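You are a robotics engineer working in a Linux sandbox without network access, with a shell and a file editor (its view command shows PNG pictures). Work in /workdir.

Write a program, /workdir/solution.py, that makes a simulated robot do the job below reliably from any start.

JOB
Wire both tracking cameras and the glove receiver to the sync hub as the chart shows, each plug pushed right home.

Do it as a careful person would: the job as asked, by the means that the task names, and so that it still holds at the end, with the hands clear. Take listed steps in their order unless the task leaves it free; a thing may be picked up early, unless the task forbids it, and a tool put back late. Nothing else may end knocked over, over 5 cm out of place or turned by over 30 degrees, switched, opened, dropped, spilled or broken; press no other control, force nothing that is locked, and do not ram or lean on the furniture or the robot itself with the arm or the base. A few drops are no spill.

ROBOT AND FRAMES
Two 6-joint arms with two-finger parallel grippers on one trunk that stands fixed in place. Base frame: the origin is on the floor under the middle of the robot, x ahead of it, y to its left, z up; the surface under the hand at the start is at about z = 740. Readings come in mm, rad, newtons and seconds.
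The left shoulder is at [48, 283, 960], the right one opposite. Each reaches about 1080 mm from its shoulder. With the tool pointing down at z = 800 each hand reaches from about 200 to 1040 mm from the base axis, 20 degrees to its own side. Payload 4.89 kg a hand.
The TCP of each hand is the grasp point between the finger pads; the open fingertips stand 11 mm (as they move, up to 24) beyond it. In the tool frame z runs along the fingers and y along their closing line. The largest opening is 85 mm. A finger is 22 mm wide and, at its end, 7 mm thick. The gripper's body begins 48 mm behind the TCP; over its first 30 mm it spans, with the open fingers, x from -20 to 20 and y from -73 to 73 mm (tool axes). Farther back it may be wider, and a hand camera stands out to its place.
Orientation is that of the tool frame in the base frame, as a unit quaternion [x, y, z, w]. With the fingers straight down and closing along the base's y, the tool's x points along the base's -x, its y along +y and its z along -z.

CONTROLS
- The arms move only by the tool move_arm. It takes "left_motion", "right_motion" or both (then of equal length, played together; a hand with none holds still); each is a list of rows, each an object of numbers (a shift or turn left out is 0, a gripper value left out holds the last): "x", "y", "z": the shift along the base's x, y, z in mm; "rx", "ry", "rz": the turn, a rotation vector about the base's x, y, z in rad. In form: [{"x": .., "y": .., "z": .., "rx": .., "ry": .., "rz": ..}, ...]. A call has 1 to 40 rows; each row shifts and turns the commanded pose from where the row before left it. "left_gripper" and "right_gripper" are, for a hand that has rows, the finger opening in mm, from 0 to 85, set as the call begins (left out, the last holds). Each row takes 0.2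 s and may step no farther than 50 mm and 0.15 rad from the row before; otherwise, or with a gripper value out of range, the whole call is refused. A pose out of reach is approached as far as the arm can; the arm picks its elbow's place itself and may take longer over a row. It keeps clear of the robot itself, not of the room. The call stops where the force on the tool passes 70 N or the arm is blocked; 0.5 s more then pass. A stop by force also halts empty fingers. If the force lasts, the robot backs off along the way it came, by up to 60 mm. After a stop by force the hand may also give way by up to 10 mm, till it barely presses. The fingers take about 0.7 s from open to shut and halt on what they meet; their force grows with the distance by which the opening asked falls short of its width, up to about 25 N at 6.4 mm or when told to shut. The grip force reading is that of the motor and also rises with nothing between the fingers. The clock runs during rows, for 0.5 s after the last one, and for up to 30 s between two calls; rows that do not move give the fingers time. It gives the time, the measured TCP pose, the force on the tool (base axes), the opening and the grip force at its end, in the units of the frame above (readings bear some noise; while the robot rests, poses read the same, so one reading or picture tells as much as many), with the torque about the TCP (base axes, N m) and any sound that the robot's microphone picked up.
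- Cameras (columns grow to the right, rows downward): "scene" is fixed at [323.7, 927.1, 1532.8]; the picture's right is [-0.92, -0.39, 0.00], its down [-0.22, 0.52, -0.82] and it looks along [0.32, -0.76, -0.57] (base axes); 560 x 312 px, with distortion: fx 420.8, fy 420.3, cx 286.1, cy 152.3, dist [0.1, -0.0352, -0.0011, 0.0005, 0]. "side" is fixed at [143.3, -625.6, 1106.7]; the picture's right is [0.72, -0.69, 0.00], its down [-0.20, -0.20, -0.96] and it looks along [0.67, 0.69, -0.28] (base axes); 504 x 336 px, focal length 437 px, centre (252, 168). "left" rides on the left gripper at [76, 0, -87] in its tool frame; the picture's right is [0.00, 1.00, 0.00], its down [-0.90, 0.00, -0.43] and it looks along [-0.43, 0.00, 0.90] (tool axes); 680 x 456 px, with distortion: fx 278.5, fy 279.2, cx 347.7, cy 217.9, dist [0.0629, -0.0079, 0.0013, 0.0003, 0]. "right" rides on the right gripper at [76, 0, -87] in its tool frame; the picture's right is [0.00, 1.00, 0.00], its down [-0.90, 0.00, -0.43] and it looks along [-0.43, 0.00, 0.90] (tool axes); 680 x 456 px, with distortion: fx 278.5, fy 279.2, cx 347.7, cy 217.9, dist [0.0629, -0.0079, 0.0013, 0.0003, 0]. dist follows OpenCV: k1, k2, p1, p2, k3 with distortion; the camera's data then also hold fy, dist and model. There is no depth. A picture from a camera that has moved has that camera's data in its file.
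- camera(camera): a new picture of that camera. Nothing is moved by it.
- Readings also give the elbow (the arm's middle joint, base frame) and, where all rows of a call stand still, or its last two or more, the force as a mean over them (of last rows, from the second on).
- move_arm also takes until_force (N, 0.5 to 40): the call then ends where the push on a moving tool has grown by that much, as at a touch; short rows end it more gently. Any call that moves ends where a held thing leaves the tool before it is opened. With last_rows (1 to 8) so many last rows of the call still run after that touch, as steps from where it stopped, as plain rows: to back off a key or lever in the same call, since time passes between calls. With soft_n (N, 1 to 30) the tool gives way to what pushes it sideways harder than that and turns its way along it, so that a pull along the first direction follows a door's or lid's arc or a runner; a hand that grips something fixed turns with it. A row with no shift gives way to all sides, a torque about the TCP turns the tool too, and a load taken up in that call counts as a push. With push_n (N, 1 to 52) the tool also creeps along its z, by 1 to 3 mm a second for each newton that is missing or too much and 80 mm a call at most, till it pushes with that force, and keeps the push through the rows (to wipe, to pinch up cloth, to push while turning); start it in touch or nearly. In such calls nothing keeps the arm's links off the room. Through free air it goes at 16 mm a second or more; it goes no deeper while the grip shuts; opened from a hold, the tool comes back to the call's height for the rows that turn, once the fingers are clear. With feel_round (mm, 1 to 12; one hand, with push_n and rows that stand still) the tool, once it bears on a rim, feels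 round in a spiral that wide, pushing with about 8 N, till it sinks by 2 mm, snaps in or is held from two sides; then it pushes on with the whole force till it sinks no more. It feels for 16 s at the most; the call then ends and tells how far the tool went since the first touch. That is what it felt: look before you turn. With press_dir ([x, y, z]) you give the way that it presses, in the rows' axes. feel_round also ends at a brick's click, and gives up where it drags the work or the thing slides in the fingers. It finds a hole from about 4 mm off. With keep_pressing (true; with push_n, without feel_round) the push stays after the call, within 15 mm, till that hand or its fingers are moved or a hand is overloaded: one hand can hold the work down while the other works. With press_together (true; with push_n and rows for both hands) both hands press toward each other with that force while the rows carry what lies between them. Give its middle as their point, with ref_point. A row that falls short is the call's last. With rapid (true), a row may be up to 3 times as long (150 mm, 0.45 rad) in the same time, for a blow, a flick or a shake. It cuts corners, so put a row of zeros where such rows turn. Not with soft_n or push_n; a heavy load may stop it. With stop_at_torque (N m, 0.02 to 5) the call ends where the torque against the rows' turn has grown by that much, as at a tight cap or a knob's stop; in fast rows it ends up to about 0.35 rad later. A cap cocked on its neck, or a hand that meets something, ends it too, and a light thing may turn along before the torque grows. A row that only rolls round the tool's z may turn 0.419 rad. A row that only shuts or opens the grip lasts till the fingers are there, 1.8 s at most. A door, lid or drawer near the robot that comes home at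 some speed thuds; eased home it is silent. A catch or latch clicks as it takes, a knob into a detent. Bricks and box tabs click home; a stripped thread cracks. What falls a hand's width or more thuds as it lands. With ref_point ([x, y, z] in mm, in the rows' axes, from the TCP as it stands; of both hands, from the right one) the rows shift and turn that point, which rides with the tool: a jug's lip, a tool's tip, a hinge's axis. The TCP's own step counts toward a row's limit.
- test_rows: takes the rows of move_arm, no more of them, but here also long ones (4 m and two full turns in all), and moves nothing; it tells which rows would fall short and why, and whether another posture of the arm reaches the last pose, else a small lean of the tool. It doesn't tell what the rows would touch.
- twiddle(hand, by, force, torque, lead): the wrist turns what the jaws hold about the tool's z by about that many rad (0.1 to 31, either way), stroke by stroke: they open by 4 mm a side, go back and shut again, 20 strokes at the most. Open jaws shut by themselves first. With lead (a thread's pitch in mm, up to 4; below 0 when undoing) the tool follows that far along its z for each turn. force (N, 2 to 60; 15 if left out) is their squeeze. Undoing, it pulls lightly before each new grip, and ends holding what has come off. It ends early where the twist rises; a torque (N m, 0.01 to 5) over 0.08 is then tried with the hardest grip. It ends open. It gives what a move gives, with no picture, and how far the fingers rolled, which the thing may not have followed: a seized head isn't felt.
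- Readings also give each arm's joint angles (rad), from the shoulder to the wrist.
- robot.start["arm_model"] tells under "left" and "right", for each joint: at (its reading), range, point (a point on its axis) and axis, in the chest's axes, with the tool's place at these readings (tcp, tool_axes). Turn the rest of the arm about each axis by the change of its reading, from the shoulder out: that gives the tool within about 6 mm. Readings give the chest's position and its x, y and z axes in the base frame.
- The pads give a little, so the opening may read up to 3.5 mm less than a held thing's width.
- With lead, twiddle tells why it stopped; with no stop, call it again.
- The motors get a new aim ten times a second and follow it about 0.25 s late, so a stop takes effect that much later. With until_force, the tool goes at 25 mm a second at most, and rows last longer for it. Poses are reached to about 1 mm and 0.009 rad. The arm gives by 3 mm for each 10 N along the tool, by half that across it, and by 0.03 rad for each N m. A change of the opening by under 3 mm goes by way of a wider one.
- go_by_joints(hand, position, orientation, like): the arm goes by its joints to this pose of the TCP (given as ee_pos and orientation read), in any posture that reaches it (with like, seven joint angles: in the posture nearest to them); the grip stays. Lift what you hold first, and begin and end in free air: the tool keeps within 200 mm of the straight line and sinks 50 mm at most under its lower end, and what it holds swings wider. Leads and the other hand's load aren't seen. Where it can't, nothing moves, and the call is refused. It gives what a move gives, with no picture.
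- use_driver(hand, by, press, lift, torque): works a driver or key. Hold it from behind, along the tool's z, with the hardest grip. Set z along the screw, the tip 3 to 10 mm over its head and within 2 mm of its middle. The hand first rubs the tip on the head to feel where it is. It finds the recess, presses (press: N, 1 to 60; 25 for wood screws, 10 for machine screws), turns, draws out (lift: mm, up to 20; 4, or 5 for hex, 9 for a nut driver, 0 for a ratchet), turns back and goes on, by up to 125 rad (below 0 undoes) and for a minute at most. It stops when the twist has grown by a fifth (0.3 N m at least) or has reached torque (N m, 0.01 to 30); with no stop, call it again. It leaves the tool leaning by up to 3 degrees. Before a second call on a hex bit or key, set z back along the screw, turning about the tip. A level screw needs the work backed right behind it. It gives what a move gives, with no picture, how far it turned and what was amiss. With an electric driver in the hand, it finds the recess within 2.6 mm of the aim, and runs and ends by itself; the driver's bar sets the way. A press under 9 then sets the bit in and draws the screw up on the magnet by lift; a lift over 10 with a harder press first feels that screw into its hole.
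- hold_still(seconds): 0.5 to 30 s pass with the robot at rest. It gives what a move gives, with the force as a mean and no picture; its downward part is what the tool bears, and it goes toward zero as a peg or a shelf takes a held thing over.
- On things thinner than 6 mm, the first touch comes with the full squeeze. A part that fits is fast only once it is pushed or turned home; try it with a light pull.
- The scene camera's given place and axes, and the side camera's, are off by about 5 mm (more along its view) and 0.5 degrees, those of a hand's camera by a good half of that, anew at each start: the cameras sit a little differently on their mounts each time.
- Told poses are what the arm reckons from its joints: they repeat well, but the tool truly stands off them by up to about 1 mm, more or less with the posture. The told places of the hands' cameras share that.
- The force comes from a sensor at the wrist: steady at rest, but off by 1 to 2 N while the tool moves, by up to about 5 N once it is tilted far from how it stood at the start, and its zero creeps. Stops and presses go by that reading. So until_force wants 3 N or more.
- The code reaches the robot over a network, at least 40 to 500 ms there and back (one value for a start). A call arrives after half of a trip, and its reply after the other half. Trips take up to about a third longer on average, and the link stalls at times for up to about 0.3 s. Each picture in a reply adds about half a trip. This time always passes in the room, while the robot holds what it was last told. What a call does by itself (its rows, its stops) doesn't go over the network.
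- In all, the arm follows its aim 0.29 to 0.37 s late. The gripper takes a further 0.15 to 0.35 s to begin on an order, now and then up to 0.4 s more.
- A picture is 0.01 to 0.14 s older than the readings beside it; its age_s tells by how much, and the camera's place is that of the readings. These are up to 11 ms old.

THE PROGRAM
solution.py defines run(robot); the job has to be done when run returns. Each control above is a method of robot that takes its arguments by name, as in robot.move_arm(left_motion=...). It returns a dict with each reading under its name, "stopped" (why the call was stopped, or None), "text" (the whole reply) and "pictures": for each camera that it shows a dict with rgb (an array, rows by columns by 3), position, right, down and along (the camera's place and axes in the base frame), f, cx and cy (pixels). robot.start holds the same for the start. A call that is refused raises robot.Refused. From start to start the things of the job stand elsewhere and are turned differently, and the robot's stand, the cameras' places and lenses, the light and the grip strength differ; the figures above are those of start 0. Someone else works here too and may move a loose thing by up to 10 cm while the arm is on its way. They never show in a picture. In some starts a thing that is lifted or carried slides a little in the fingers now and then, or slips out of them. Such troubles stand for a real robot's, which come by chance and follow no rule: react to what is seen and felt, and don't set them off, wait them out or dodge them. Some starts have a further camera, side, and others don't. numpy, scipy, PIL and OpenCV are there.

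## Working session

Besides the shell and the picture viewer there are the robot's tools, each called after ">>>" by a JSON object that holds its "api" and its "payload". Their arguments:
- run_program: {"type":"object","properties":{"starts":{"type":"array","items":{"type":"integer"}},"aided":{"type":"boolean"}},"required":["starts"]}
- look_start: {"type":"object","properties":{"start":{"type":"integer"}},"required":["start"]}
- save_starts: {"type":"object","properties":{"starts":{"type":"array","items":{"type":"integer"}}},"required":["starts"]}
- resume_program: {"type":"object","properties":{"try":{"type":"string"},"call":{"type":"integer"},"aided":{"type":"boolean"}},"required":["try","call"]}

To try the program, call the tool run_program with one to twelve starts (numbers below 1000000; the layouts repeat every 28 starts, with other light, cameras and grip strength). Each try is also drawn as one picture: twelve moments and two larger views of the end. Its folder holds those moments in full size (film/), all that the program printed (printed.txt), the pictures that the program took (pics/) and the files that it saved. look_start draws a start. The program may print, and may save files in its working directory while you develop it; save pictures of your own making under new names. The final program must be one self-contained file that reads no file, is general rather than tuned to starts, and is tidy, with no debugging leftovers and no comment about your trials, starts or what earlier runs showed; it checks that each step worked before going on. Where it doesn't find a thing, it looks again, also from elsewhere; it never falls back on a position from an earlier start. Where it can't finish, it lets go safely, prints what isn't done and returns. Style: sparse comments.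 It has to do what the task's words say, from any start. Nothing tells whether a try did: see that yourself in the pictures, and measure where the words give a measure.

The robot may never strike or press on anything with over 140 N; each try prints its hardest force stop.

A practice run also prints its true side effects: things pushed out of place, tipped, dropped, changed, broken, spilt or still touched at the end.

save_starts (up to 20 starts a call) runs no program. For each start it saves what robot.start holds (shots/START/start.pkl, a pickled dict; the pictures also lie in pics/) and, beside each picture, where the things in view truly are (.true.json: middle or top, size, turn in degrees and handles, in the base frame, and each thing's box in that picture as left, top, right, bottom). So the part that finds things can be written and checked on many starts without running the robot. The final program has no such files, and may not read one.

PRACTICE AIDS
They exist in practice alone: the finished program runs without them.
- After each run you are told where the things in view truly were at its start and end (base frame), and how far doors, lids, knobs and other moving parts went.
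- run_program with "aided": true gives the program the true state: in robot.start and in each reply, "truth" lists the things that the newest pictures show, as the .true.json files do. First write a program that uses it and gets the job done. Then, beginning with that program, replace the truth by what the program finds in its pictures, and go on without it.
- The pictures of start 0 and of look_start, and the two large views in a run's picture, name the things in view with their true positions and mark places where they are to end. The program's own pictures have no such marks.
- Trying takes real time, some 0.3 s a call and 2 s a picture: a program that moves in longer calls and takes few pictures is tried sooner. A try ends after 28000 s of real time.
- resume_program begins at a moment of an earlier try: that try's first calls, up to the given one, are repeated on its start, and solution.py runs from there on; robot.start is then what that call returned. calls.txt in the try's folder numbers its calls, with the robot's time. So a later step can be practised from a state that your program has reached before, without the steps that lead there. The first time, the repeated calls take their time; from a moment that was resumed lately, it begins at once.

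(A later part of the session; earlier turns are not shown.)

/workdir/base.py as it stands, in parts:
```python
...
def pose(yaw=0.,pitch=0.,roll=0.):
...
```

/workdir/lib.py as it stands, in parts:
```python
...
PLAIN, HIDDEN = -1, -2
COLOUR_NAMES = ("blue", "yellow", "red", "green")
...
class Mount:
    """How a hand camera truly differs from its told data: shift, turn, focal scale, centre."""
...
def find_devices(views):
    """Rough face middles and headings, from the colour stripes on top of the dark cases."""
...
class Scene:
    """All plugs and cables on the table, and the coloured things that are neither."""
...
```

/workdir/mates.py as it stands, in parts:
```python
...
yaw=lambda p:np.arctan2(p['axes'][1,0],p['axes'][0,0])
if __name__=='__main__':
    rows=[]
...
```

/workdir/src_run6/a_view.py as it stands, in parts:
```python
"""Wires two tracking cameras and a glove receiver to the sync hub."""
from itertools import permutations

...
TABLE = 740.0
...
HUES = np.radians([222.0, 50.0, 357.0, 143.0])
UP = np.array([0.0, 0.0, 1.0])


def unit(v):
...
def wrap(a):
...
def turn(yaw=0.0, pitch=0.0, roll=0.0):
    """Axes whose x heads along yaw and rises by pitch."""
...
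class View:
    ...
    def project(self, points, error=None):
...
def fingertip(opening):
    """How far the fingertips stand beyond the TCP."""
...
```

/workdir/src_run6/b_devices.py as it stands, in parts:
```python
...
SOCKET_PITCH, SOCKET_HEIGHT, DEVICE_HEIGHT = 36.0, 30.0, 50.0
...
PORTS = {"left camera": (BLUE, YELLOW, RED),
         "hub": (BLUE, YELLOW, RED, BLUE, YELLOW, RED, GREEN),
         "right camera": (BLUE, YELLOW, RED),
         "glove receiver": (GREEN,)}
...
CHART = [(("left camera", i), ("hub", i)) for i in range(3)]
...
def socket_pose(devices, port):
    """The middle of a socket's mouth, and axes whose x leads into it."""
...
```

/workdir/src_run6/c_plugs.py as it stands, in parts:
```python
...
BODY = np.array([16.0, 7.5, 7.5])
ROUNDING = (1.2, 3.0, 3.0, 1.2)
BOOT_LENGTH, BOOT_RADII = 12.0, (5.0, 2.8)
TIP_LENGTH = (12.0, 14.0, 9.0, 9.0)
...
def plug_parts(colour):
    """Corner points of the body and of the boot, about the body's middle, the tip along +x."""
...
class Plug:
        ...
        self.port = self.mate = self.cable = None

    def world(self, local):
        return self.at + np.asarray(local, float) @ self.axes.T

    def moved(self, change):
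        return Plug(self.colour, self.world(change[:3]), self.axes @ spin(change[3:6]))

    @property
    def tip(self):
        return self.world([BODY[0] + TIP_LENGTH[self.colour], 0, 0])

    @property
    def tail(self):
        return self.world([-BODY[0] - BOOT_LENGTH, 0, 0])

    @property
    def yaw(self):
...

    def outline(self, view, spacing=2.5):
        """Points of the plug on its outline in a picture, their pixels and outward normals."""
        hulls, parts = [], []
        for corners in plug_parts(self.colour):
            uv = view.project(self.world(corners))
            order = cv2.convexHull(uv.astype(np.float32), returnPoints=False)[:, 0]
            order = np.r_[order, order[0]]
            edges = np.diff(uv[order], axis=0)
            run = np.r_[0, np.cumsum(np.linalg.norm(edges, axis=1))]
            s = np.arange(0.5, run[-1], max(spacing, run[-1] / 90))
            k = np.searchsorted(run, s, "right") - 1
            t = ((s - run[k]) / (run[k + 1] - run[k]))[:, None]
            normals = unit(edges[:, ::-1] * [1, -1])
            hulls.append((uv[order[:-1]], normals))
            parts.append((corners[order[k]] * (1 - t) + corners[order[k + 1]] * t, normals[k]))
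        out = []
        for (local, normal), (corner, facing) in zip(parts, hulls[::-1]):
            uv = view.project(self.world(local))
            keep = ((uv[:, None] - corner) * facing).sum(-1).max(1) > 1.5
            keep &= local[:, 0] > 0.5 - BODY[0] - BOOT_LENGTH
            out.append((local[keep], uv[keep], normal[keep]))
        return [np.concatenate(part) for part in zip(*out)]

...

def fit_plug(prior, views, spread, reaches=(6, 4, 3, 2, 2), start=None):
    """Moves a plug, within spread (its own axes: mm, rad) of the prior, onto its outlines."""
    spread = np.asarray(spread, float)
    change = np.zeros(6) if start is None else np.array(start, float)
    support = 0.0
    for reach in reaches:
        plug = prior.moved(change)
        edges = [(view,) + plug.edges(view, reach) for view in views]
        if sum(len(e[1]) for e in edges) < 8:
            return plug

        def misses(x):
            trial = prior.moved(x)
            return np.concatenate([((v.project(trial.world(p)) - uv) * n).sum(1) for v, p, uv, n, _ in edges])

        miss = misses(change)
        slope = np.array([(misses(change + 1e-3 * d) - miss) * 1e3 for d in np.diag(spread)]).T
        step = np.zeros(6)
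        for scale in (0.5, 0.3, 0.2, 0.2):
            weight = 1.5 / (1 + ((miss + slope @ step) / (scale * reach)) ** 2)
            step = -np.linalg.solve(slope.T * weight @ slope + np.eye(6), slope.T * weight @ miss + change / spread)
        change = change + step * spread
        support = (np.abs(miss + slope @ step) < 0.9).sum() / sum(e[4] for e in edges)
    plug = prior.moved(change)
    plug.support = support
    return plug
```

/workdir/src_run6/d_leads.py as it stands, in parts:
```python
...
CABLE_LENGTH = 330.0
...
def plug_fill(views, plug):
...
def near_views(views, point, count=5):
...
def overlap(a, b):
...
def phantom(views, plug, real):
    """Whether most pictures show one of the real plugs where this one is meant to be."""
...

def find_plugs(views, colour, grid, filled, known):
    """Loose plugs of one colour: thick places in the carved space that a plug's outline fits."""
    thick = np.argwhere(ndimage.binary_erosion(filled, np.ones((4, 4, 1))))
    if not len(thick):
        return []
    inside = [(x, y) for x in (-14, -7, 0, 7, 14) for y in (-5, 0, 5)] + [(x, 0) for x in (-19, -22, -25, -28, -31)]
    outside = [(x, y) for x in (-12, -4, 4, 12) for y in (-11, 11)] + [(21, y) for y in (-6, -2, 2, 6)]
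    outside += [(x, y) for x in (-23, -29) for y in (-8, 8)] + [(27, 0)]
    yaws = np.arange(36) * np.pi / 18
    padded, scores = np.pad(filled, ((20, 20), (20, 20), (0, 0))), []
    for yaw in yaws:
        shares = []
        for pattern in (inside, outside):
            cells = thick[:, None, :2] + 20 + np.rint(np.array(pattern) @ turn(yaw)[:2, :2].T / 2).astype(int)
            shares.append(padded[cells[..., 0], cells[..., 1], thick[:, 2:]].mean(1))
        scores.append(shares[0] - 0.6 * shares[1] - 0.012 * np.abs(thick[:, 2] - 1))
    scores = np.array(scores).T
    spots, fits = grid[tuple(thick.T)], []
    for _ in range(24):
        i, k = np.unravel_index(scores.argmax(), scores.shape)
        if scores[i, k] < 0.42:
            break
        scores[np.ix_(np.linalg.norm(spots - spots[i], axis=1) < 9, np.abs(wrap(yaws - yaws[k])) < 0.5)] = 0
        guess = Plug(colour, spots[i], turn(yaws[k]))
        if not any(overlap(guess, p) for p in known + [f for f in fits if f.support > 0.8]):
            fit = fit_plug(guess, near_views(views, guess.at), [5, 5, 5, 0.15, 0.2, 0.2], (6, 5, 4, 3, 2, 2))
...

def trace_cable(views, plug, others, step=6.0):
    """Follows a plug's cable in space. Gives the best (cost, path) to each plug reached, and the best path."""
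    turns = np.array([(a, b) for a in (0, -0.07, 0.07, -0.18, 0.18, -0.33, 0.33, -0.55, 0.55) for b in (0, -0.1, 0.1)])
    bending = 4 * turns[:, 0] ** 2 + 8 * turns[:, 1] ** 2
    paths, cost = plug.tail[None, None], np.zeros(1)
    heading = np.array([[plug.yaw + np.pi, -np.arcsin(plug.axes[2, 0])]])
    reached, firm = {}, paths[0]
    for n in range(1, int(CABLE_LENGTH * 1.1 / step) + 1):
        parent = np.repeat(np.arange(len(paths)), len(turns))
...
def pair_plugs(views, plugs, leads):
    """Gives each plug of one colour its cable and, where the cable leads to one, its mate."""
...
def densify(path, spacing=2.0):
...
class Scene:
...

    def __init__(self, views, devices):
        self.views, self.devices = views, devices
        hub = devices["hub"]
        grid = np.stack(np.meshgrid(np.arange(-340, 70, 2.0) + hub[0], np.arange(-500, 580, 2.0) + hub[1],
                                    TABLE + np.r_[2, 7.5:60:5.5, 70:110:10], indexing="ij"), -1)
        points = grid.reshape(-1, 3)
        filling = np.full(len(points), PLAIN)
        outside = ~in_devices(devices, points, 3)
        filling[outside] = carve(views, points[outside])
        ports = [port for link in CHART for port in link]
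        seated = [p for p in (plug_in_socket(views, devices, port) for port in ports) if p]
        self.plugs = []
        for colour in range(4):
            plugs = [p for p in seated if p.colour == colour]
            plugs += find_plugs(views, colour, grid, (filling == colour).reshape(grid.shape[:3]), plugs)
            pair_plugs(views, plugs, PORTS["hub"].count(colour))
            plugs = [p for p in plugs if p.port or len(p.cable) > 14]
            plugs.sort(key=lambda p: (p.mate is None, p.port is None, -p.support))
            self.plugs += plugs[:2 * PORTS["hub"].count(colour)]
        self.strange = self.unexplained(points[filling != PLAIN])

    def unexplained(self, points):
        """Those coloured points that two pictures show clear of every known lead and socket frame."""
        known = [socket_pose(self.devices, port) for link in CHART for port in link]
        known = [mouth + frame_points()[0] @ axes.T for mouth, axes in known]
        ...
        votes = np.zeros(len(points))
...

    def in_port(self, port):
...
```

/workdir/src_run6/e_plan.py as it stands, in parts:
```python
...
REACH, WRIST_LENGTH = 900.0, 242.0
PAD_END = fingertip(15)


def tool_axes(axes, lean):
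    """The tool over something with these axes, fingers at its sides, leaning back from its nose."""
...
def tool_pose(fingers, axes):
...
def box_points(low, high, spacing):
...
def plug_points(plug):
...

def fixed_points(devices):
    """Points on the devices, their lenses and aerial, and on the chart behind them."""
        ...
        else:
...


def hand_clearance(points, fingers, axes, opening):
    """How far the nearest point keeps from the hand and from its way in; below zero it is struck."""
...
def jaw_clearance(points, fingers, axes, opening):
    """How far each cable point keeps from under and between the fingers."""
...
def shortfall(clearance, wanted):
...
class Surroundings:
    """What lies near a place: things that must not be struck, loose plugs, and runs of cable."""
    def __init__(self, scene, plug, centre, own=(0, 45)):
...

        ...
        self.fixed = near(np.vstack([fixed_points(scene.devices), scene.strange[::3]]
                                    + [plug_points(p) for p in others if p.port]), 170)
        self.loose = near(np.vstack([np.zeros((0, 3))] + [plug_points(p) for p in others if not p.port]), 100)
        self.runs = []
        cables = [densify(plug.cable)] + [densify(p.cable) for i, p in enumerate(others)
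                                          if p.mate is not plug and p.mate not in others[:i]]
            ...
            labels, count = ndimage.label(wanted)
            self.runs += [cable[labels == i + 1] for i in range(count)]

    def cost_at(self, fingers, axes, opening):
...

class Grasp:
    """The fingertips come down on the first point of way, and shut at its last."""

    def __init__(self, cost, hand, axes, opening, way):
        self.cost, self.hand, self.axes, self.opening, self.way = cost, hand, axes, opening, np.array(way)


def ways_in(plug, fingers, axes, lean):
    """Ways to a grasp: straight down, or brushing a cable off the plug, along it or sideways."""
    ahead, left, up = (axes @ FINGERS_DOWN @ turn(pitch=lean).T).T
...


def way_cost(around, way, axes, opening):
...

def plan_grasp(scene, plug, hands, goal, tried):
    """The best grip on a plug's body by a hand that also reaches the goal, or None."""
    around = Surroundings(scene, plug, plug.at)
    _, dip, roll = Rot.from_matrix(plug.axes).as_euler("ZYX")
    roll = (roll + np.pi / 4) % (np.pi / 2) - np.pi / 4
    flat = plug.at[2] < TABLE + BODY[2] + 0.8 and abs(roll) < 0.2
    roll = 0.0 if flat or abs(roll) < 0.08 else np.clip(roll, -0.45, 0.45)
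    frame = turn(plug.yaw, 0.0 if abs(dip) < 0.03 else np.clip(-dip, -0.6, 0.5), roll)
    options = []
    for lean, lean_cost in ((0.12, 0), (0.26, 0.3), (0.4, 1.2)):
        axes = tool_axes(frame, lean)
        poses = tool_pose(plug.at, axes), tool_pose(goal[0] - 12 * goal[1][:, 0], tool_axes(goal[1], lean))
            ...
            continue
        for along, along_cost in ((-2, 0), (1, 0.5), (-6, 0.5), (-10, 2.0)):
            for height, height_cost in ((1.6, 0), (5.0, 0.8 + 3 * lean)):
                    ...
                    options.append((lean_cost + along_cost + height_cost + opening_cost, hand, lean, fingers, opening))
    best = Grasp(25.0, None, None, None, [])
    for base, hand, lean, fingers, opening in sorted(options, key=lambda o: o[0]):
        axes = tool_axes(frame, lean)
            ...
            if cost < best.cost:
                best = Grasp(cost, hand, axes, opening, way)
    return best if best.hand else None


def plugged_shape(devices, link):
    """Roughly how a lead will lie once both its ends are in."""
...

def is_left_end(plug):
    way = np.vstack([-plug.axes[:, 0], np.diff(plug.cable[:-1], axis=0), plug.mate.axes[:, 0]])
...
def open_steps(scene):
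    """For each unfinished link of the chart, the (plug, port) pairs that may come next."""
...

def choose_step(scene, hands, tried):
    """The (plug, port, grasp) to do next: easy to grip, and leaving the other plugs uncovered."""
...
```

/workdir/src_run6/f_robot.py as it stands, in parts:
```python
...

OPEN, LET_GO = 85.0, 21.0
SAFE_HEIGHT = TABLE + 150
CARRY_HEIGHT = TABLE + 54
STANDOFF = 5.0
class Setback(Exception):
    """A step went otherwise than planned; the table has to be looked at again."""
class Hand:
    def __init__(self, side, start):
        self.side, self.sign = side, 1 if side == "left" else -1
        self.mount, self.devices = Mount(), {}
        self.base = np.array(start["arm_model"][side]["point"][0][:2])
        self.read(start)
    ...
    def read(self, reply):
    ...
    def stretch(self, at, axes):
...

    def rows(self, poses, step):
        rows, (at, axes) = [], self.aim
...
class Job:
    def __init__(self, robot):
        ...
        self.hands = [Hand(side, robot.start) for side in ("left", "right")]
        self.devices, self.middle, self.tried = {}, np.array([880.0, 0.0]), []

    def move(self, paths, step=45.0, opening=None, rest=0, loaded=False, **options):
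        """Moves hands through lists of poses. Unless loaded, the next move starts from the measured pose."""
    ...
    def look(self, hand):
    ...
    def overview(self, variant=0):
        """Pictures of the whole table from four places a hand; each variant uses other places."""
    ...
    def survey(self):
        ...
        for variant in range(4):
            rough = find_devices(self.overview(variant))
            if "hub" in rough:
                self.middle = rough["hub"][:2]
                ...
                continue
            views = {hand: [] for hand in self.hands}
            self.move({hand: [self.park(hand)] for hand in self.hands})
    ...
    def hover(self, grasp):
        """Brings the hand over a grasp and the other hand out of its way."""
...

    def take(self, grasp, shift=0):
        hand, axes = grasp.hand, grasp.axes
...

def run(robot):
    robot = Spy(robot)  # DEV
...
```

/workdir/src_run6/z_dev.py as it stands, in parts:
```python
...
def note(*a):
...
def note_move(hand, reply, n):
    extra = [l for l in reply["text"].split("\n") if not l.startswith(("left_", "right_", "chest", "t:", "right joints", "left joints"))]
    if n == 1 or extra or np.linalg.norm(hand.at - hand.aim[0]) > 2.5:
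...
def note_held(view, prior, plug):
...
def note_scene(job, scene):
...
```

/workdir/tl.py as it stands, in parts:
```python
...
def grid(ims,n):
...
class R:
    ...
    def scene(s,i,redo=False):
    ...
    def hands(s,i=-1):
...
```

```bash
cd /workdir && python - <<'E'
def sub(p,pairs):
    s=open(p).read()
    for a,b in pairs:
        if isinstance(a,tuple):
            i=s.index(a[0]); j=s.index(a[1],i) if a[1] else len(s); s=s[:i]+b+s[j:]
        else:
            assert s.count(a)==1,(p,a,s.count(a)); s=s.replace(a,b)
    open(p,'w').write(s)
import inspect
open('ed.py','w').write('''def sub(p,pairs):
    s=open(p).read()
    for a,b in pairs:
        if isinstance(a,tuple):
            i=s.index(a[0]); j=s.index(a[1],i) if a[1] else len(s); s=s[:i]+b+s[j:]
        else:
            assert s.count(a)==1,(p,a,s.count(a)); s=s.replace(a,b)
    open(p,'w').write(s)
''')
sub('src/c_plugs.py',[
("(1.2, 3.0, 3.0, 1.2)","(2.0, 4.0, 4.0, 2.0)"),
("    def outline(self, view",'''    def settled(self):
        """The same plug resting exactly on the table, if it was measured to be about there."""
        yaw, dip, roll = Rot.from_matrix(self.axes).as_euler("ZYX")
        roll = (roll + np.pi / 4) % (np.pi / 2) - np.pi / 4
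        plug = Plug(self.colour, self.at, turn(yaw, -dip * (abs(dip) > 0.028), roll * (abs(roll) > 0.15)))
        height = plug.world(plug_parts(self.colour)[0])[:, 2].min() - TABLE
        plug.at[2] -= height * (height < 1.9)
        plug.support = self.support
        return plug

    def outline(self, view'''),
(("def fit_plug",None),'''def fit_plug(prior, views, spread, reaches=(6, 4, 3, 2, 2), start=(0,) * 6, shade=0.0):
    """Moves a plug, within spread (its own axes: mm, rad) of the prior, onto its outlines.

    Between the fingers its sides lie in shadow and may seem narrower by about shade pixels.
    """
    spread, change, support = np.r_[spread, 1.0], np.r_[start, 0.0], 0.0
    for reach in reaches:
        plug = prior.moved(change)
        edges = [(view,) + plug.edges(view, reach) for view in views]
        if sum(len(e[1]) for e in edges) < 8:
            return plug
        sides = shade * np.concatenate([(np.abs(n[:, 0]) > 0.7) & (p[:, 0] > -BODY[0]) for _, p, _, n, _ in edges])

        def misses(x):
            trial = prior.moved(x)
            return np.concatenate([((v.project(trial.world(p)) - uv) * n).sum(1)
                                   for v, p, uv, n, _ in edges]) - x[6] * sides

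        miss = misses(change)
        slope = np.array([(misses(change + 1e-3 * d) - miss) * 1e3 for d in np.diag(spread)]).T
        step = np.zeros(7)
        for scale in (0.5, 0.3, 0.2, 0.2):
            weight = 1.5 / (1 + ((miss + slope @ step) / (scale * reach)) ** 2)
            step = -np.linalg.solve(slope.T * weight @ slope + np.eye(7), slope.T * weight @ miss + change / spread)
        change = change + step * spread
        support = (np.abs(miss + slope @ step) < 0.9).sum() / sum(e[4] for e in edges)
    plug = prior.moved(change)
    plug.support = support
    return plug
''')])
sub('src/d_leads.py',[
(("def find_plugs","    thick = "),'''def thick_places(colour, grid, filled):
    """Guesses at loose plugs: places in the carved space that have about a plug's shape."""
'''),
(("    spots, fits = grid","def trace_cable"),'''    spots, guesses = grid[tuple(thick.T)], []
    while len(guesses) < 24 and scores.max() > 0.42:
        i, k = np.unravel_index(scores.argmax(), scores.shape)
        scores[np.ix_(np.linalg.norm(spots - spots[i], axis=1) < 9, np.abs(wrap(yaws - yaws[k])) < 0.5)] = 0
        guesses.append(Plug(colour, spots[i], turn(yaws[k])))
    return guesses


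def cable_ends(views, plug):
    """Guesses at the plug on the far end of a cable."""
    if len(plug.cable) < 45:
        return []
    end, way = plug.cable[-3], plug.cable[-3] - plug.cable[-7]
    guesses = []
    for yaw in np.arctan2(way[1], way[0]) + np.array([-0.3, -0.15, 0, 0.15, 0.3]):
        for ahead in range(20, 76, 6):
            at = end + ahead * turn(yaw)[:, 0]
            guesses.append(Plug(plug.colour, np.r_[at[:2], max(at[2], TABLE + BODY[2])], turn(yaw)))
    return sorted(guesses, key=lambda g: -plug_fill(views, g))[:4]


def find_plugs(views, guesses, known):
    """The further plugs whose outlines fit the pictures near some guess."""
    fits = []
    for guess in guesses:
        if not any(overlap(guess, p) for p in known + [f for f in fits if f.support > 0.8]):
            fit = fit_plug(guess, near_views(views, guess.at), [5, 5, 5, 0.15, 0.2, 0.2], (6, 5, 4, 3, 2, 2))
            if fit.support > 0.52 and fit.at[2] > TABLE + 3 and plug_fill(views, fit) > 0.5:
                fits.append(fit)
    found = []
    for fit in sorted(fits, key=lambda p: -p.support - 0.2 * plug_fill(views, p)):
        if not any(overlap(fit, p) for p in known + found) and not phantom(views, fit, known + found):
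            found.append(fit.settled())
    return found


'''),
("    def __init__(self, views, devices):","    def __init__(self, views, devices, earlier=()):"),
(("            plugs = [p for p in seated if","        self.strange = self.un"),'''            guesses = [p for p in earlier if p.colour == colour and not p.port and plug_fill(views, p) > 0.5]
            guesses += thick_places(colour, grid, (filling == colour).reshape(grid.shape[:3]))
            self.plugs += self.leads(colour, [p for p in seated if p.colour == colour], guesses)
'''),
("    def unexplained(",'''    def leads(self, colour, plugs, guesses):
        count = PORTS["hub"].count(colour)
        plugs = plugs + find_plugs(self.views, guesses, plugs)
        pair_plugs(self.views, plugs, count)
        plugs = [p for p in plugs if p.port or len(p.cable) > 9]
        guesses = [g for p in plugs if not p.mate for g in cable_ends(self.views, p)]
        hidden = find_plugs(self.views, guesses, plugs)
        if hidden:
            plugs += hidden
            pair_plugs(self.views, plugs, count)
        plugs = sorted(plugs, key=lambda p: (p.mate is None, p.port is None, -p.support))[:2 * count]
        lone = [p for p in plugs if not p.mate]
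        if len(plugs) == 2 * count and len(lone) == 2 and np.linalg.norm(lone[0].tail - lone[1].tail) < CABLE_LENGTH:
            a, b = lone
            a.mate, b.mate, a.doubt, b.doubt = b, a, 2.0, 2.0
            a.cable = np.vstack([a.cable[:27], b.cable[:27][::-1]])
            b.cable = a.cable[::-1]
        return plugs

    def unexplained('''),
])
sub('src/e_plan.py',[
("def fixed_points(devices):",'''def seated_points(plug):
    """A plug in its socket, with the first length of its cable, which cannot give way."""
    return np.vstack([plug_points(plug), plug.world(box_points([-50, -1, -2], [-32, 1, 1], 5))])


def fixed_points(devices):'''),
("+ [plug_points(p) for p in others if p.port]), 170)","+ [seated_points(p) for p in others if p.port]), 170)"),
(("class Grasp:","def ways_in"),'''class Grasp:
    """The fingertips come down on the first point of way, shut at its last, and shift by out before they rise."""

    def __init__(self, cost, hand, axes, opening, way, out):
        self.cost, self.hand, self.axes, self.opening = cost, hand, axes, opening
        self.way, self.out = np.array(way), out


'''),
("def plan_grasp(",'''def ways_out(around, plug):
    """Level shifts that free a plug's nose from all rigid things above it: (cost, shift, cost for each cable)."""
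    nose = plug.world([(x, y, 0) for x in np.linspace(6, BODY[0] + TIP_LENGTH[plug.colour], 6) for y in (-5, 0, 5)])
    trees = [cKDTree(points[points[:, 2] > plug.at[2] - 1, :2]) for points in [around.fixed] + around.runs]
    ways = []
    for back in (2, 10, 18, 26, 34, 44, 56, 70):
        for side in (0, -8, 8, -16, 16, -24, 24, -32, 32):
            shift = turn(plug.yaw) @ [-back, side, 0]
            rigid, *cables = (tree.query((nose + shift)[:, :2])[0].min() for tree in trees)
            if rigid > 4:
                ways.append((back / 35 + abs(side) / 25, shift, [7 * shortfall(gap, 11) for gap in cables]))
    return sorted(ways, key=lambda w: w[0])


def best_way_out(around, ways, way_in, axes, opening):
    def touches(run, path):
        path = np.vstack([densify(np.array(path), 4), path[-1]])
        return min(jaw_clearance(run, point, axes, opening).min() for point in path) < -1.5

    brushed = [touches(run, way_in) for run in around.runs]
    heading = turn(np.arctan2(-axes[1, 0], -axes[0, 0]))
    ahead = [(np.abs((run - way_in[0]) @ heading[:, :2] - [38, 0]) < [38, 7]).all(1).any() for run in around.runs]
    best = (np.inf, None)
    for cost, shift, over_nose in ways:
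        cost += sum(c for c, b, a in zip(over_nose, brushed, ahead) if a or not b)
        if cost < best[0]:
            end = way_in[-1] + shift
            cost += sum(8 for run, b, a in zip(around.runs, brushed, ahead) if a and b and touches(run, [way_in[0], end]))
            cost += max(around.cost_at(end - share * shift, axes, 15) for share in (0, 0.33, 0.67)) / 2
            best = min(best, (cost, shift), key=lambda b: b[0])
    return best


def best_hand(hands, plug, goal, lean):
    """The hand that best reaches both a plug and its goal, or None."""
    poses = [tool_pose(p.at - 5 * p.axes[:, 0], tool_axes(p.axes, lean)) for p in (plug, goal)]
    hand = min(hands, key=lambda h: max(h.stretch(*pose) for pose in poses))
    return hand if max(hand.stretch(*pose) for pose in poses) < REACH else None


def plan_grasp('''),
(("    _, dip, roll = Rot.from_matrix(plug.axes)","        for along, along_cost"),'''    _, dip, roll = Rot.from_matrix(plug.axes).as_euler("ZYX")
    frame = turn(plug.yaw, np.clip(-dip, -0.6, 0.5), np.clip(roll, -0.45, 0.45))
    options = []
    for lean, lean_cost in LEANS:
        axes, hand = tool_axes(frame, lean), best_hand(hands, Plug(plug.colour, plug.at, frame), goal, lean)
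        if not hand:
            continue
'''),
("PAD_END = fingertip(15)\n","PAD_END = fingertip(15)\nLEANS = (0.12, 0), (0.26, 0.3), (0.4, 1.2)\n"),
("    best = Grasp(25.0, None, None, None, [])\n","    best = Grasp(14.0, None, None, None, [], None)\n    exits = [(0.0, np.zeros(3), [])] if plug.port else ways_out(around, plug)\n"),
('''                best = Grasp(cost, hand, axes, opening, way)
''','''                more, out = best_way_out(around, exits, way, axes, opening)
                if cost + more < best.cost:
                    best = Grasp(cost + more, hand, axes, opening, way, out)
'''),
(("def plugged_shape","def is_left_end"),'''def plugged(devices, port):
    """The plug that belongs in a port, pushed home."""
    mouth, axes = socket_pose(devices, port)
    plug = Plug(PORTS[port[0]][port[1]], mouth - BODY[0] * axes[:, 0], axes)
    plug.port = port
    return plug


def lead_shape(a, b):
    """Roughly how the cable between two plugs will lie, on top of everything else."""
    t = np.linspace(0, 1, 50)[:, None]
    for pull in range(20, 260, 10):
        curve = ((1 - t) ** 3 * a.tail + 3 * t * (1 - t) ** 2 * (a.tail - pull * a.axes[:, 0])
                 + 3 * t * t * (1 - t) * (b.tail - pull * b.axes[:, 0]) + t ** 3 * b.tail)
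        if np.linalg.norm(np.diff(curve, axis=0), axis=1).sum() > CABLE_LENGTH - 15:
            break
    return np.c_[densify(curve, 4)[:, :2], np.full(len(densify(curve, 4)), TABLE + SOCKET_HEIGHT)]


def dragged(mate, plug, goal):
    """Where a loose mate is likely to slide while its plug is carried to a goal."""
    side, advance = np.sign(mate.at[1] - plug.at[1]), goal.at[0] - plug.at[0]
    spread = side * (mate.at[1] - goal.at[1])
    push = advance * np.interp(spread, [20, 45, 70, 110], [0.95, 0.6, 0.42, 0.35])
    push = min(push, max(0.0, goal.at[0] - 14 - mate.at[0]))
    at = [mate.at[0] + push, goal.at[1] + side * min(spread + 0.3 * push, 195), mate.at[2]]
    return Plug(mate.colour, at, turn(mate.yaw + side * (advance - push) / 160))


def hindrance(plug, rigid, slack, doubt=0.0):
    """A quick measure of how badly rigid and slack things bar the way to a plug."""
    frame = turn(plug.yaw)
    room = hand_clearance(rigid, plug.at + frame @ [-6, 0, -3], tool_axes(frame, 0.26), 21)
    nearness = np.clip((30 - np.linalg.norm((slack - plug.at)[:, :2], axis=1)) / 15, 0, 1)
    cover = (nearness * np.where(slack[:, 2] > plug.at[2], 3.0, 1.5)).max(initial=0)
    return 9 * np.clip((5 + doubt - room) / (4 + 2 * doubt), 0, 1) + cover


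'''),
(("def choose_step",None),'''def lead_stages(devices, ends):
    """A lead's stages as (rigid, slack) points, and the moves between them: (from, to, plug gripped, doubt)."""
    first = ends[0][0]
    goals = [plugged(devices, port) for _, port in ends]
    lying = np.vstack([densify(first.cable, 4)] + [plug_points(p) for p, _ in ends])
    done = np.vstack([seated_points(g) for g in goals]), lead_shape(*(goals + [first.mate])[:2])
    stages = [(NOTHING, lying), done]
    if len(ends) == 1:
        return stages, [(0, 1, first, 0)]
    moves = []
    for (plug, _), goal in zip(ends, goals):
        mate = dragged(plug.mate, plug, goal)
        moves += [(0, len(stages), plug, 0), (len(stages), 1, mate, 2 + 0.25 * np.linalg.norm(mate.at - plug.mate.at))]
        stages.append((seated_points(goal), np.vstack([lead_shape(goal, mate), plug_points(mate)])))
    return stages, moves


def later_costs(scene, steps):
    """For each plug that may come next, how hard the rest of the job will be after it, done in the best order."""
    leads = [lead_stages(scene.devices, ends) for ends in steps.values()]
    rigid = np.vstack([NOTHING] + [seated_points(p) for p in scene.plugs if p.port])
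    slack = np.vstack([NOTHING] + [p.cable + 10 * UP for p in scene.plugs if p.port and p.mate and p.mate.port])
    moves = []
    for k, (stages, own) in enumerate(leads):
        for before, after, plug, doubt in own:
            table = [[hindrance(plug, stage[0], NOTHING if j == k else stage[1], doubt) + 0.6 * (j != k and n > 1)
                      for n, stage in enumerate(other[0])] for j, other in enumerate(leads)]
            for j, other in enumerate(leads):
                table[j][0] += 0.6 * (j != k and len(other[0]) == 2)
            moves.append((k, before, after, plug, hindrance(plug, rigid, slack, doubt) + doubt / 5, table))

    @lru_cache(None)
    def rest(state):
        return min((cost + sum(row[n] for row, n in zip(table, state)) + rest(state[:k] + (after,) + state[k + 1:])
                    for k, before, after, _, cost, table in moves if state[k] == before), default=0.0)

    return {plug: rest(tuple(after * (j == k) for j in range(len(leads))))
            for k, before, after, plug, _, _ in moves if before == 0}


def choose_step(scene, hands, tried):
    """The (plug, goal, grasp) to do next: easy to grip, and leaving the other plugs uncovered."""
    steps = open_steps(scene)
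    later = later_costs(scene, steps)
    best = (np.inf, None)
    for plug, port in sorted((end for ends in steps.values() for end in ends), key=lambda end: later[end[0]]):
        if later[plug] < best[0]:
            goal = plugged(scene.devices, port)
            grasp = plan_grasp(scene, plug, hands, goal, tried)
            cost = later[plug] + (grasp.cost if grasp else 16)
            if cost < best[0]:
                best = (cost, (plug, goal, grasp))
    return best[1]


def clutter(scene, plug):
    """The rigid and the slack points that a plug has to keep clear of, wherever it is laid."""
    rigid = np.vstack([scene.strange[::9]] + [seated_points(p) for p in scene.plugs if p.port])
    slack = [plug_points(p) for p in scene.plugs if p is not plug and not p.port]
    slack += [p.cable + 4 * UP for p in scene.plugs if p is not plug and p is not plug.mate]
    return rigid, np.vstack([NOTHING] + slack)


def outlook(scene, plug, goal):
    """Gives a measure of how much a coming step, and the rest of its lead, will hinder another plug."""
    other_end = plugged(scene.devices, next(a if b == goal.port else b for a, b in CHART if goal.port in (a, b)))
    rigid = np.vstack([seated_points(p) for p in (goal, other_end) if not scene.in_port(p.port)])
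    slack = lead_shape(goal, other_end)

    def measure(loose, place):
        if loose is plug.mate:
            return hindrance(dragged(place, plug, goal), np.vstack([seated, seated_points(goal)]), NOTHING, 4)
        return hindrance(place, rigid, slack)

    seated = np.vstack([NOTHING] + [seated_points(p) for p in scene.plugs if p.port])
    return measure


def free_place(scene, plug, hands, further=lambda place: 0.0):
    """A clear place on the table to lay a plug, and its cost."""
    rigid, slack = clutter(scene, plug)
    others = cKDTree(np.vstack([NOTHING] + [plug_points(p) for p in scene.plugs if p is not plug and not p.port]))
    face = scene.devices["hub"][0]
    anchor = plug.mate.at if plug.mate else plug.cable[-1]
    side = np.sign(plug.at[1] - anchor[1])
    best = (np.inf, None)
    for x in np.arange(face - 170, face - 35, 10):
        for y in np.arange(-140, 141, 7) + plug.at[1]:
            spread = side * (y - anchor[1])
            yaw = np.clip(0.6 * plug.yaw + (y - plug.at[1]) / 400, -0.5, 0.5)
            place = Plug(plug.colour, [x, y, TABLE + BODY[2]], turn(yaw))
            # A lead springs back if its ends lie close side by side but far apart lengthwise.
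            cost = np.linalg.norm(place.at - plug.at) / 70 + max(0, abs(x - anchor[0]) - 0.7 * spread) / 12
            cost += 6 * shortfall(spread, 50) + max(0, spread - 170) / 12 + max(0, x - face + 85) / 40
            cost += max(0, scene.devices["glove receiver"][1] - 40 - y) / 5
            cost += max(0, y - scene.devices["left camera"][1] - 130) / 5
            if cost < best[0] and best_hand(hands, plug, place, 0.26):
                cost += 1.3 * hindrance(place, rigid, slack, 5) + further(place)
                cost += 10 * shortfall(others.query([place.tip, place.at, place.tail])[0].min(), 20)
                best = min(best, (cost, place), key=lambda b: b[0])
    return best


def plan_clearing(scene, plug, goal, hands, tried):
    """A (plug, place, grasp) that takes a loose plug from where the coming step would shut it in, or None."""
    measure = outlook(scene, plug, goal)
    for loose in sorted((p for p in scene.plugs if not p.port and p is not plug), key=lambda p: -measure(p, p)):
        harm = measure(loose, loose)
        if harm > 5:
            cost, place = free_place(scene, loose, hands, lambda place: 1.3 * measure(loose, place))
            grasp = plan_grasp(scene, loose, hands, place, tried) if cost < harm else None
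            if grasp and grasp.cost < 9:
                return loose, place, grasp
    return None


def plan_drag(scene, plug, hands, tried):
    """A grip on a plug's cable whose way out draws the plug into the open, or None."""
    cable, (rigid, slack) = densify(plug.cable), clutter(scene, plug)
    tied = plug.mate and plug.mate.port
    away = np.sign((cable[:60].mean(0) - cable[-60:].mean(0)) @ turn(plug.yaw)[:, 1])
    best = Grasp(np.inf, None, None, None, [], None)
    for k in range(7, min(len(cable) - 4, 70), 3):
        ahead = unit((cable[k - 3] - cable[k + 3]) * [1, 1, 0])
        frame = turn(np.arctan2(ahead[1], ahead[0]))
        axes = tool_axes(frame if ahead[0] > -0.2 else frame @ turn(np.pi), 0.0)
        fingers = np.r_[cable[k, :2], max(TABLE + 0.8, cable[k, 2] - 5)]
        hand = min(hands, key=lambda h: h.stretch(*tool_pose(fingers, axes)))
        near = Surroundings(scene, plug, fingers, own=(2 * k - 30, 2 * k + 30))
        grip = k / 30 + 2 * way_cost(near, [fingers], axes, 14)
        grip += sum(4 / (1 + (np.linalg.norm(fingers - start) / 8) ** 2) for start in tried)
        for back in (0, 30, 50, 70, 90, 115):
            for side in (-60, -40, -20, 0, 20, 40, 60):
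                shift = frame @ [-back, side, 0]
                cost = grip + np.hypot(back, side) / 50
                taut = np.linalg.norm(fingers + shift - cable[-1]) > CABLE_LENGTH - 2 * k - 40
                if cost >= best.cost or np.hypot(back, side) < 35 or (tied and taut):
                    continue
                kept = [-max(0, back - (40 if tied else 10)), side * np.exp(-k / 45) * (1.4 if side * away > 0 else 0.3), 0]
                end = Plug(plug.colour, plug.at + turn(plug.yaw) @ kept, plug.axes)
                cost += hindrance(end, rigid, slack, 10) + max(0, scene.devices["hub"][0] - 200 - end.at[0]) / 5
                path = [fingers + share * shift for share in np.linspace(0, 1, 7)]
                if cost < best.cost and all(hand.stretch(*tool_pose(point, axes)) < REACH for point in path):
                    cost += min(6, max(near.cost_at(point, axes, 4) for point in path))
                    met = [any(jaw_clearance(run, point, axes, 4).min() < 0 for run in near.foreign) for point in path]
                    cost += np.maximum.accumulate(met).mean() * np.hypot(back, side) / 15
                    if cost < best.cost and all(hand_clearance(near.fixed, point, axes, 14) > 2 for point in path):
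                        best = Grasp(cost, hand, axes, 14, [fingers], shift)
    return best if best.hand else None
'''),
("        self.runs = []\n","        self.runs, self.foreign = [], []\n"),
("            self.runs += [cable[labels == i + 1] for i in range(count)]\n","            runs = [cable[labels == i + 1] for i in range(count)]\n            self.runs += runs\n            self.foreign += runs if k else []\n"),
("np.vstack([np.zeros((0, 3))] + [plug_points","np.vstack([NOTHING] + [plug_points"),
])
sub('src/a_view.py',[("from itertools","from functools import lru_cache\nfrom itertools"),("UP = np.array([0.0, 0.0, 1.0])\n","UP = np.array([0.0, 0.0, 1.0])\nNOTHING = np.zeros((0, 3))\n")])
E
```

```text
(no output)
```

```bash
cd /workdir && python - <<'E'
from ed import sub
sub('src/c_plugs.py',[("    @property\n    def tip(self):",'''    def seen_from(self, at, axes):
        return Plug(self.colour, (self.at - at) @ axes, axes.T @ self.axes)

    def carried_by(self, at, axes):
        return Plug(self.colour, at + axes @ self.at, axes @ self.axes)

    @property
    def tip(self):''')])
open('src/c_plugs.py','a').write('''

def fit_held(prior, view, spread, starts):
    fits = [fit_plug(prior, [view], spread, (5, 4, 3, 2.5, 2.5), start, shade=2.0) for start in starts]
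    return max(fits, key=lambda p: p.support - 0.006 * np.linalg.norm(p.tip - prior.tip))


def cable_alongside(view, plug, fingers, opening):
    """Whether another lead's cable runs through the gap between the open fingers."""
    along = (fingers - plug.at) @ plug.axes[:, 0] + np.arange(-3, 17, 1.5)
    across = np.linspace(-0.5, 0.5, 30) * opening
    label = view.pick(view.label, view.project(plug.world([[(x, y, BODY[2]) for y in across] for x in along])), PLAIN)
    return (((label != PLAIN) & (label != plug.colour)).sum(1) >= 2).mean() > 0.8
''')
sub('src/f_robot.py',[
("        self.mount, self.devices = Mount(), {}\n","        self.mount, self.devices, self.held = Mount(), {}, None\n"),
("    def rows(self, poses, step):",'''    def pose_for(self, plug):
        """The tool pose that puts the held plug where this one is."""
        axes = plug.axes @ self.held.axes.T
        return plug.at - axes @ self.held.at, axes

    def rows(self, poses, step):'''),
("        self.devices, self.middle, self.tried = {}, np.array([880.0, 0.0]), []\n",
 "        self.devices, self.middle = {}, np.array([880.0, 0.0])\n        self.tried, self.cleared, self.home = [], [], {}\n"),
("            rough = find_devices(self.overview(variant))\n","            overview = self.overview(variant)\n            rough = find_devices(overview)\n"),
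("views = {hand: [] for hand in self.hands}","views = {hand: [v for v in overview if v.mount is hand.mount] for hand in self.hands}"),
(("    def take(self","def run(robot)"),'''    def reach_in(self, grasp, shift=0):
        hand, axes = grasp.hand, grasp.axes
        poses = [tool_pose(point + shift, axes) for point in grasp.way]
        above = poses[0][0] - axes[:, 2] * (hand.at[2] - poses[0][0][2])
        self.move({hand: [(above, axes)] + poses}, step=5, until_force=5, rest=1)
        if np.linalg.norm(hand.at - poses[-1][0]) > 3:
            raise Setback("the fingers met something on the way in")

    def withdraw(self, hand):
        self.move({hand: []}, opening=hand.width + 6.5, rest=3)
        axes, hand.held = hand.axes, None
        clear = hand.at - axes[:, 2] * max(0, TABLE + 85 - hand.at[2])
        self.move({hand: [(clear, axes), (np.r_[clear[:2], max(clear[2], SAFE_HEIGHT)], axes)]}, step=15)

    def pick(self, plug, grasp):
        """Grips a plug and finds how it sits between the fingers."""
        hand = grasp.hand
        self.hover(grasp)
        view = self.look(hand)
        prior = Plug(plug.colour, plug.at + hand.devices["hub"][:3] - self.devices["hub"][:3], plug.axes)
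        prior.at[2] += self.devices["hub"][2] - (plug.at[2] if plug.port else TABLE + SOCKET_HEIGHT)
        seen = fit_plug(prior, [view], [2, 2, 0.15, 0.02, 0.008, 0.05])
        note_held(view, prior, seen)  # DEV
        if seen.support < 0.5 or np.linalg.norm(seen.tip - prior.tip) > 4.5:
            raise Setback("the plug is no longer where it was")
        self.reach_in(grasp, seen.at - plug.at)
        if not plug.port:
            view = self.look(hand)
            note_held(view, seen, seen)  # DEV
            if cable_alongside(view, seen, grasp.way[-1], grasp.opening):
                raise Setback("a cable runs between the fingers")
        self.move({hand: []}, opening=GRIP, rest=3)
        if not 13 < hand.width < 16.5:
            raise Setback("the fingers did not shut on the plug alone")
        held = seen.seen_from(hand.at, hand.axes)
        nose = unit(held.axes[:, 0] * [1, 0, 1])
        held = Plug(plug.colour, held.at * [1, 0, 1], np.c_[nose, [0, 1, 0], np.cross(nose, [0, 1, 0])])
        view = self.look(hand)
        prior = held.carried_by(view.tool_at, view.tool_axes)
        seen = fit_held(prior, view, [4, 1, 0.2, 0.01, 0.012, 0.01], [(x, 0, 0, 0, 0, 0) for x in range(-9, 10, 3)])
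        note_held(view, prior, seen)  # DEV
        if seen.support < 0.55 or (seen.at - prior.at) @ prior.axes[:, 0] < -4:
            raise Setback("the plug does not sit well between the fingers")
        hand.held = seen.seen_from(view.tool_at, view.tool_axes)

    def check_held(self, hand):
        """Looks at the held plug, follows it if it has slid, and gives its pose."""
        view = self.look(hand)
        prior = hand.held.carried_by(view.tool_at, view.tool_axes)
        plug = fit_held(prior, view, [0.5, 0.3, 0.1, 0.01, 0.006, 0.01], [np.zeros(6)])
        if plug.support < 0.8 or np.linalg.norm(plug.at - prior.at) > 0.7:
            starts = [(x, 0, z, 0, dip, 0) for x in (-5, 0, 5) for z in (-4, 0) for dip in (-0.3, 0, 0.3)]
            plug = fit_held(prior, view, [1.0, 0.5, 1.0, 0.02, 0.08, 0.02], starts)
            note("SLID")  # DEV
        note_held(view, prior, plug)  # DEV
        if plug.support < 0.45:
            raise Setback("no plug is seen between the fingers")
        hand.held = plug.seen_from(view.tool_at, view.tool_axes)
        return hand.held.carried_by(hand.at, hand.axes)

    def haul(self, hand, poses):
        """Moves with a plug in the hand, stopping if its lead catches."""
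        reply = self.move({hand: poses}, step=14, until_force=6, rest=2)
        if hand.width < 12:
            hand.held = None
            raise Setback("the plug slipped out")
        if reply["stopped"] or np.linalg.norm(hand.at - poses[-1][0]) > 4:
            raise Setback("the lead was held back")

    def lift(self, hand, out):
        """Slides the held plug out from under things and raises it over everything."""
        clear, plug = hand.at + out + 1.5 * UP, hand.held.carried_by(hand.at, hand.axes)
        try:
            self.haul(hand, [(clear, hand.axes), (clear + UP * max(10, CARRY_HEIGHT - plug.at[2]), hand.axes)])
        except Setback:
            self.move({hand: [(np.r_[hand.at[:2], clear[2]], hand.axes)]}, step=5, until_force=4)
            raise

    def carry(self, hand, goal):
        """Brings the raised plug down to a pose, from a little behind it."""
        at, axes = hand.pose_for(goal)
        before = at - 6 * goal.axes[:, 0]
        height = max(at[2] + CARRY_HEIGHT - goal.at[2], hand.at[2])
        front = min(hand.at[0], self.devices["hub"][0] - 52)
        self.haul(hand, [(np.r_[front, hand.at[1:]], hand.axes), (np.r_[front, hand.at[1], height], hand.axes),
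                         (np.r_[before[:2], height], axes), (before, axes), (at, axes)])

    def lay_down(self, hand, place):
        try:
            self.carry(hand, Plug(place.colour, place.at + 12 * UP, place.axes))
        finally:
            if hand.held:
                drop = hand.held.carried_by(hand.at, hand.axes).at[2] - place.at[2] - 1
                self.move({hand: [(hand.at - drop * UP, hand.axes)]}, step=4, until_force=4)

    def push(self, hand, port):
        """Pushes the held plug, its tip entered, to the bottom of its socket. Tells whether it snapped in."""
        goal = plugged(hand.devices, port)
        way, zero, snapped = goal.axes[:, 0], hand.force, False
        for extra in (4.5, 7.0, 9.0):
            travel = (hand.pose_for(goal)[0] - hand.aim[0]) @ way + extra
            reply = self.move({hand: [(hand.aim[0] + way * travel, hand.aim[1])]}, step=2, rest=2, loaded=True)
            snapped = snapped or "snap" in reply["text"]
            if (hand.aim[0] - hand.at) @ way > (4.0 if snapped else 6.0) or reply["stopped"]:
                break
        self.move({hand: [(hand.aim[0] - way * ((hand.aim[0] - hand.at) @ way - 1), hand.aim[1])]}, loaded=True)
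        return snapped

    def insert(self, hand, port):
        mouth, socket = socket_pose(hand.devices, port)
        way = socket[:, 0]
        for left, up in ((0, 0), (0, 0), (0, -1.5), (0, 1.5), (1.5, 0), (-1.5, 0), (0, -3), (0, 3)):
            for _ in range(3):
                plug = self.check_held(hand)
                if plug.axes[:, 0] @ way > np.cos(0.035) and np.linalg.norm(mouth - STANDOFF * way - plug.tip) < 3:
                    break
                swing = socket @ plug.axes.T
                if abs((swing @ hand.axes)[0, 2] - 0.2) > 0.36:
                    raise Setback("the plug has turned too far in the fingers")
                self.move({hand: [(mouth - STANDOFF * way + swing @ (hand.at - plug.tip), swing @ hand.axes)]},
                          step=3, rest=2)
            error = mouth + socket @ [0, left, up] - hand.held.carried_by(hand.at, hand.axes).tip
            gap, origin, zero = error @ way, hand.at, hand.force
            lined_up = hand.aim[0] + error
            self.move({hand: [(lined_up - 2 * way, hand.axes), (lined_up + 4.5 * way, hand.axes)]},
                      step=1.5, rest=2, loaded=True)
            depth, force = (hand.at - origin) @ way - gap, (zero - hand.force) @ way
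            note("entered", depth, force, "side", hand.at - origin - error, hand.force - zero)  # DEV
            if hand.width < 12:
                hand.held = None
                raise Setback("the plug slipped out")
            if depth > 1.7 and force < 11:
                return self.push(hand, port)
            note("MISS")  # DEV
            self.move({hand: [(lined_up - STANDOFF * way, hand.aim[1])]}, step=3, rest=2)
        raise Setback("the plug does not enter its socket")

    def transfer(self, scene, plug, goal, grasp):
        """Takes a plug into a socket or to a place on the table; failing that, lays it back."""
        hand = grasp.hand
        self.pick(plug, grasp)
        self.lift(hand, grasp.out)
        if not goal.port:
            return self.lay_down(hand, goal)
        try:
            self.carry(hand, plugged(hand.devices, goal.port).moved([-STANDOFF - TIP_LENGTH[plug.colour], 0, 0, 0, 0, 0]))
            if self.insert(hand, goal.port):
                self.home[goal.port] = None
            note("SNAP" if goal.port in self.home else "NOSNAP", goal.port)  # DEV
        except Setback:
            if hand.held:
                self.lay_down(hand, free_place(scene, plug, [hand])[1] or plug)
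            raise

    def push_home(self, plug, grasp):
        self.pick(plug, grasp)
        self.push(grasp.hand, plug.port)
        self.home[plug.port] = None

    def drag(self, grasp):
        hand = grasp.hand
        self.tried.append(grasp.way[0])
        self.hover(grasp)
        self.reach_in(grasp)
        self.move({hand: []}, opening=0, rest=3)
        if not 1.5 < hand.width < 5.5:
            raise Setback("the fingers did not shut on the cable alone")
        start = hand.at + 3 * UP
        self.move({hand: [(start, hand.axes), (start + grasp.out, hand.axes)]}, step=10, until_force=4)

    def proud_plugs(self, scene):
        """The plugs in sockets that were never felt to go home, or have visibly crept out since."""
        for port, gap in list(self.home.items()):
            plug = scene.in_port(port)
            if not plug or plug.gap > (2.4 if gap is None else gap + 1.0):
                del self.home[port]
            elif gap is None:
                self.home[port] = plug.gap
        return [p for p in scene.plugs if p.port and p.port not in self.home]

    def next_action(self, scene, proud):
        """The grasp to make next, and what to do with it."""
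        for plug in proud:
            grasp = plan_grasp(scene, plug, self.hands, plug, self.tried)
            if grasp:
                note("PUSH HOME", plug.port, plug.gap)  # DEV
                return grasp, partial(self.push_home, plug)
        step = choose_step(scene, self.hands, self.tried)
        if step and step[2] and self.cleared.count(step[1].port) < 2:
            clearing = plan_clearing(scene, *step[:2], self.hands, self.tried)
            if clearing:
                self.cleared.append(step[1].port)
                step = clearing
        if step and not step[2]:
            plug, goal, _ = step
            place = free_place(scene, plug, self.hands, lambda p: 0 if best_hand(self.hands, p, goal, 0.26) else 20)[1]
            step = plug, place, place and plan_grasp(scene, plug, self.hands, place, self.tried)
        if step and step[2]:
            plug, goal, grasp = step
            note("STEP" if goal.port else "MOVE", COLOUR_NAMES[plug.colour], plug.at, round(np.degrees(plug.yaw)), goal.port or goal.at, (grasp.hand.side[0], round(float(grasp.cost), 1), grasp.opening, (grasp.way - plug.at) @ turn(plug.yaw), (grasp.out @ turn(plug.yaw))[:2].round()))  # DEV
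            return grasp, partial(self.transfer, scene, plug, goal)
        for plug in [step[0]] if step else []:
            grasp = plan_drag(scene, plug, self.hands, self.tried)
            if grasp:
                note("DRAG", COLOUR_NAMES[plug.colour], plug.at, grasp.way, grasp.out, grasp.cost)  # DEV
                return grasp, self.drag
        raise Setback("no loose plug can be reached")

    def work(self):
        """Looks, does the best next step, and looks again, until all is wired. Gives what is left."""
        plugs, variant, fruitless, most = [], 0, 0, 0
        while True:
            scene = Scene(self.overview(variant), self.devices, plugs)
            note_scene(self, scene)  # DEV
            plugs, proud = scene.plugs, self.proud_plugs(scene)
            left = [(a, b) for a, b in CHART
                    if a not in self.home or b not in self.home or scene.in_port(a).mate not in (None, scene.in_port(b))]
            fruitless, most = 0 if len(self.home) > most else fruitless + 1, max(most, len(self.home))
            if not left or fruitless > 9:
                return left
            grasp = None
            try:
                grasp, action = self.next_action(scene, proud)
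                action(grasp)
            except Setback as setback:
                note("SETBACK", setback)  # DEV
                variant += 1
                if grasp:
                    self.tried.append(grasp.way[0])
            if grasp:
                self.withdraw(grasp.hand)


'''),
("OPEN, LET_GO = 85.0, 21.0","OPEN, GRIP = 85.0, 7.0"),
("way, zero, snapped = goal.axes[:, 0], hand.force, False","way, snapped = goal.axes[:, 0], False"),
])
sub('src/z_dev.py',[('''"left joints"))]''','''"left joints", "stops so"))]''')])
E
sh build.sh; cat > t12.py <<'E'
from tl import *
from lib import *
import time,lib
lib.note=lambda *a:print('   ',*[str(x).replace('\n','').replace('array','').replace('   ','') for x in a])
class Rb: start=start(0)
def plan(run,st,i,redo=True):
    r=R(run,st); t=time.time(); sc=r.scene(i,redo); t1=time.time()
    j=Job(Rb); j.hands=r.hands(); j.devices=sc.devices
    print(st,i,len(sc.plugs),sum(not p.mate for p in sc.plugs),round(t1-t,1),end='')
    try: j.next_action(sc,[])
    except Setback as e: print(e)
    if time.time()-t1>3: print('      plan',round(time.time()-t1,1))
    return sc,j
if __name__=='__main__':
    import sys
    for a in sys.argv[1:]: plan(*map(int,a.split(':')))
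E
python t12.py 6:0:0 6:1:0 6:3:0 6:4:0 6:8:0 6:19:0 6:8:6 6:1:17 6:4:13 6:3:16 6:0:15 6:1:20 6:8:26 6:19:19 6:4:10 6:19:29 6:8:38 6:3:17 6:1:21 6:8:24
```

```text
0 0 14 0 7.7    STEP yellow [824.36 145.04 747.5 ] -33 ('hub', 1) ('l', 0.1, 25, ([[-2.  , -0.  , -4.58]]), ([-2.,  0.]))Traceback (most recent call last):
  File "/workdir/t12.py", line 16, in <module>
    for a in sys.argv[1:]: plan(*map(int,a.split(':')))
                           ~~~~^^^^^^^^^^^^^^^^^^^^^^^^
  File "/workdir/t12.py", line 10, in plan
    try: j.next_action(sc,[])
         ~~~~~~~~~~~~~^^^^^^^
  File "/workdir/lib.py", line 1500, in next_action
    return grasp, partial(self.transfer, scene, plug, goal)
                  ^^^^^^^
NameError: name 'partial' is not defined
```

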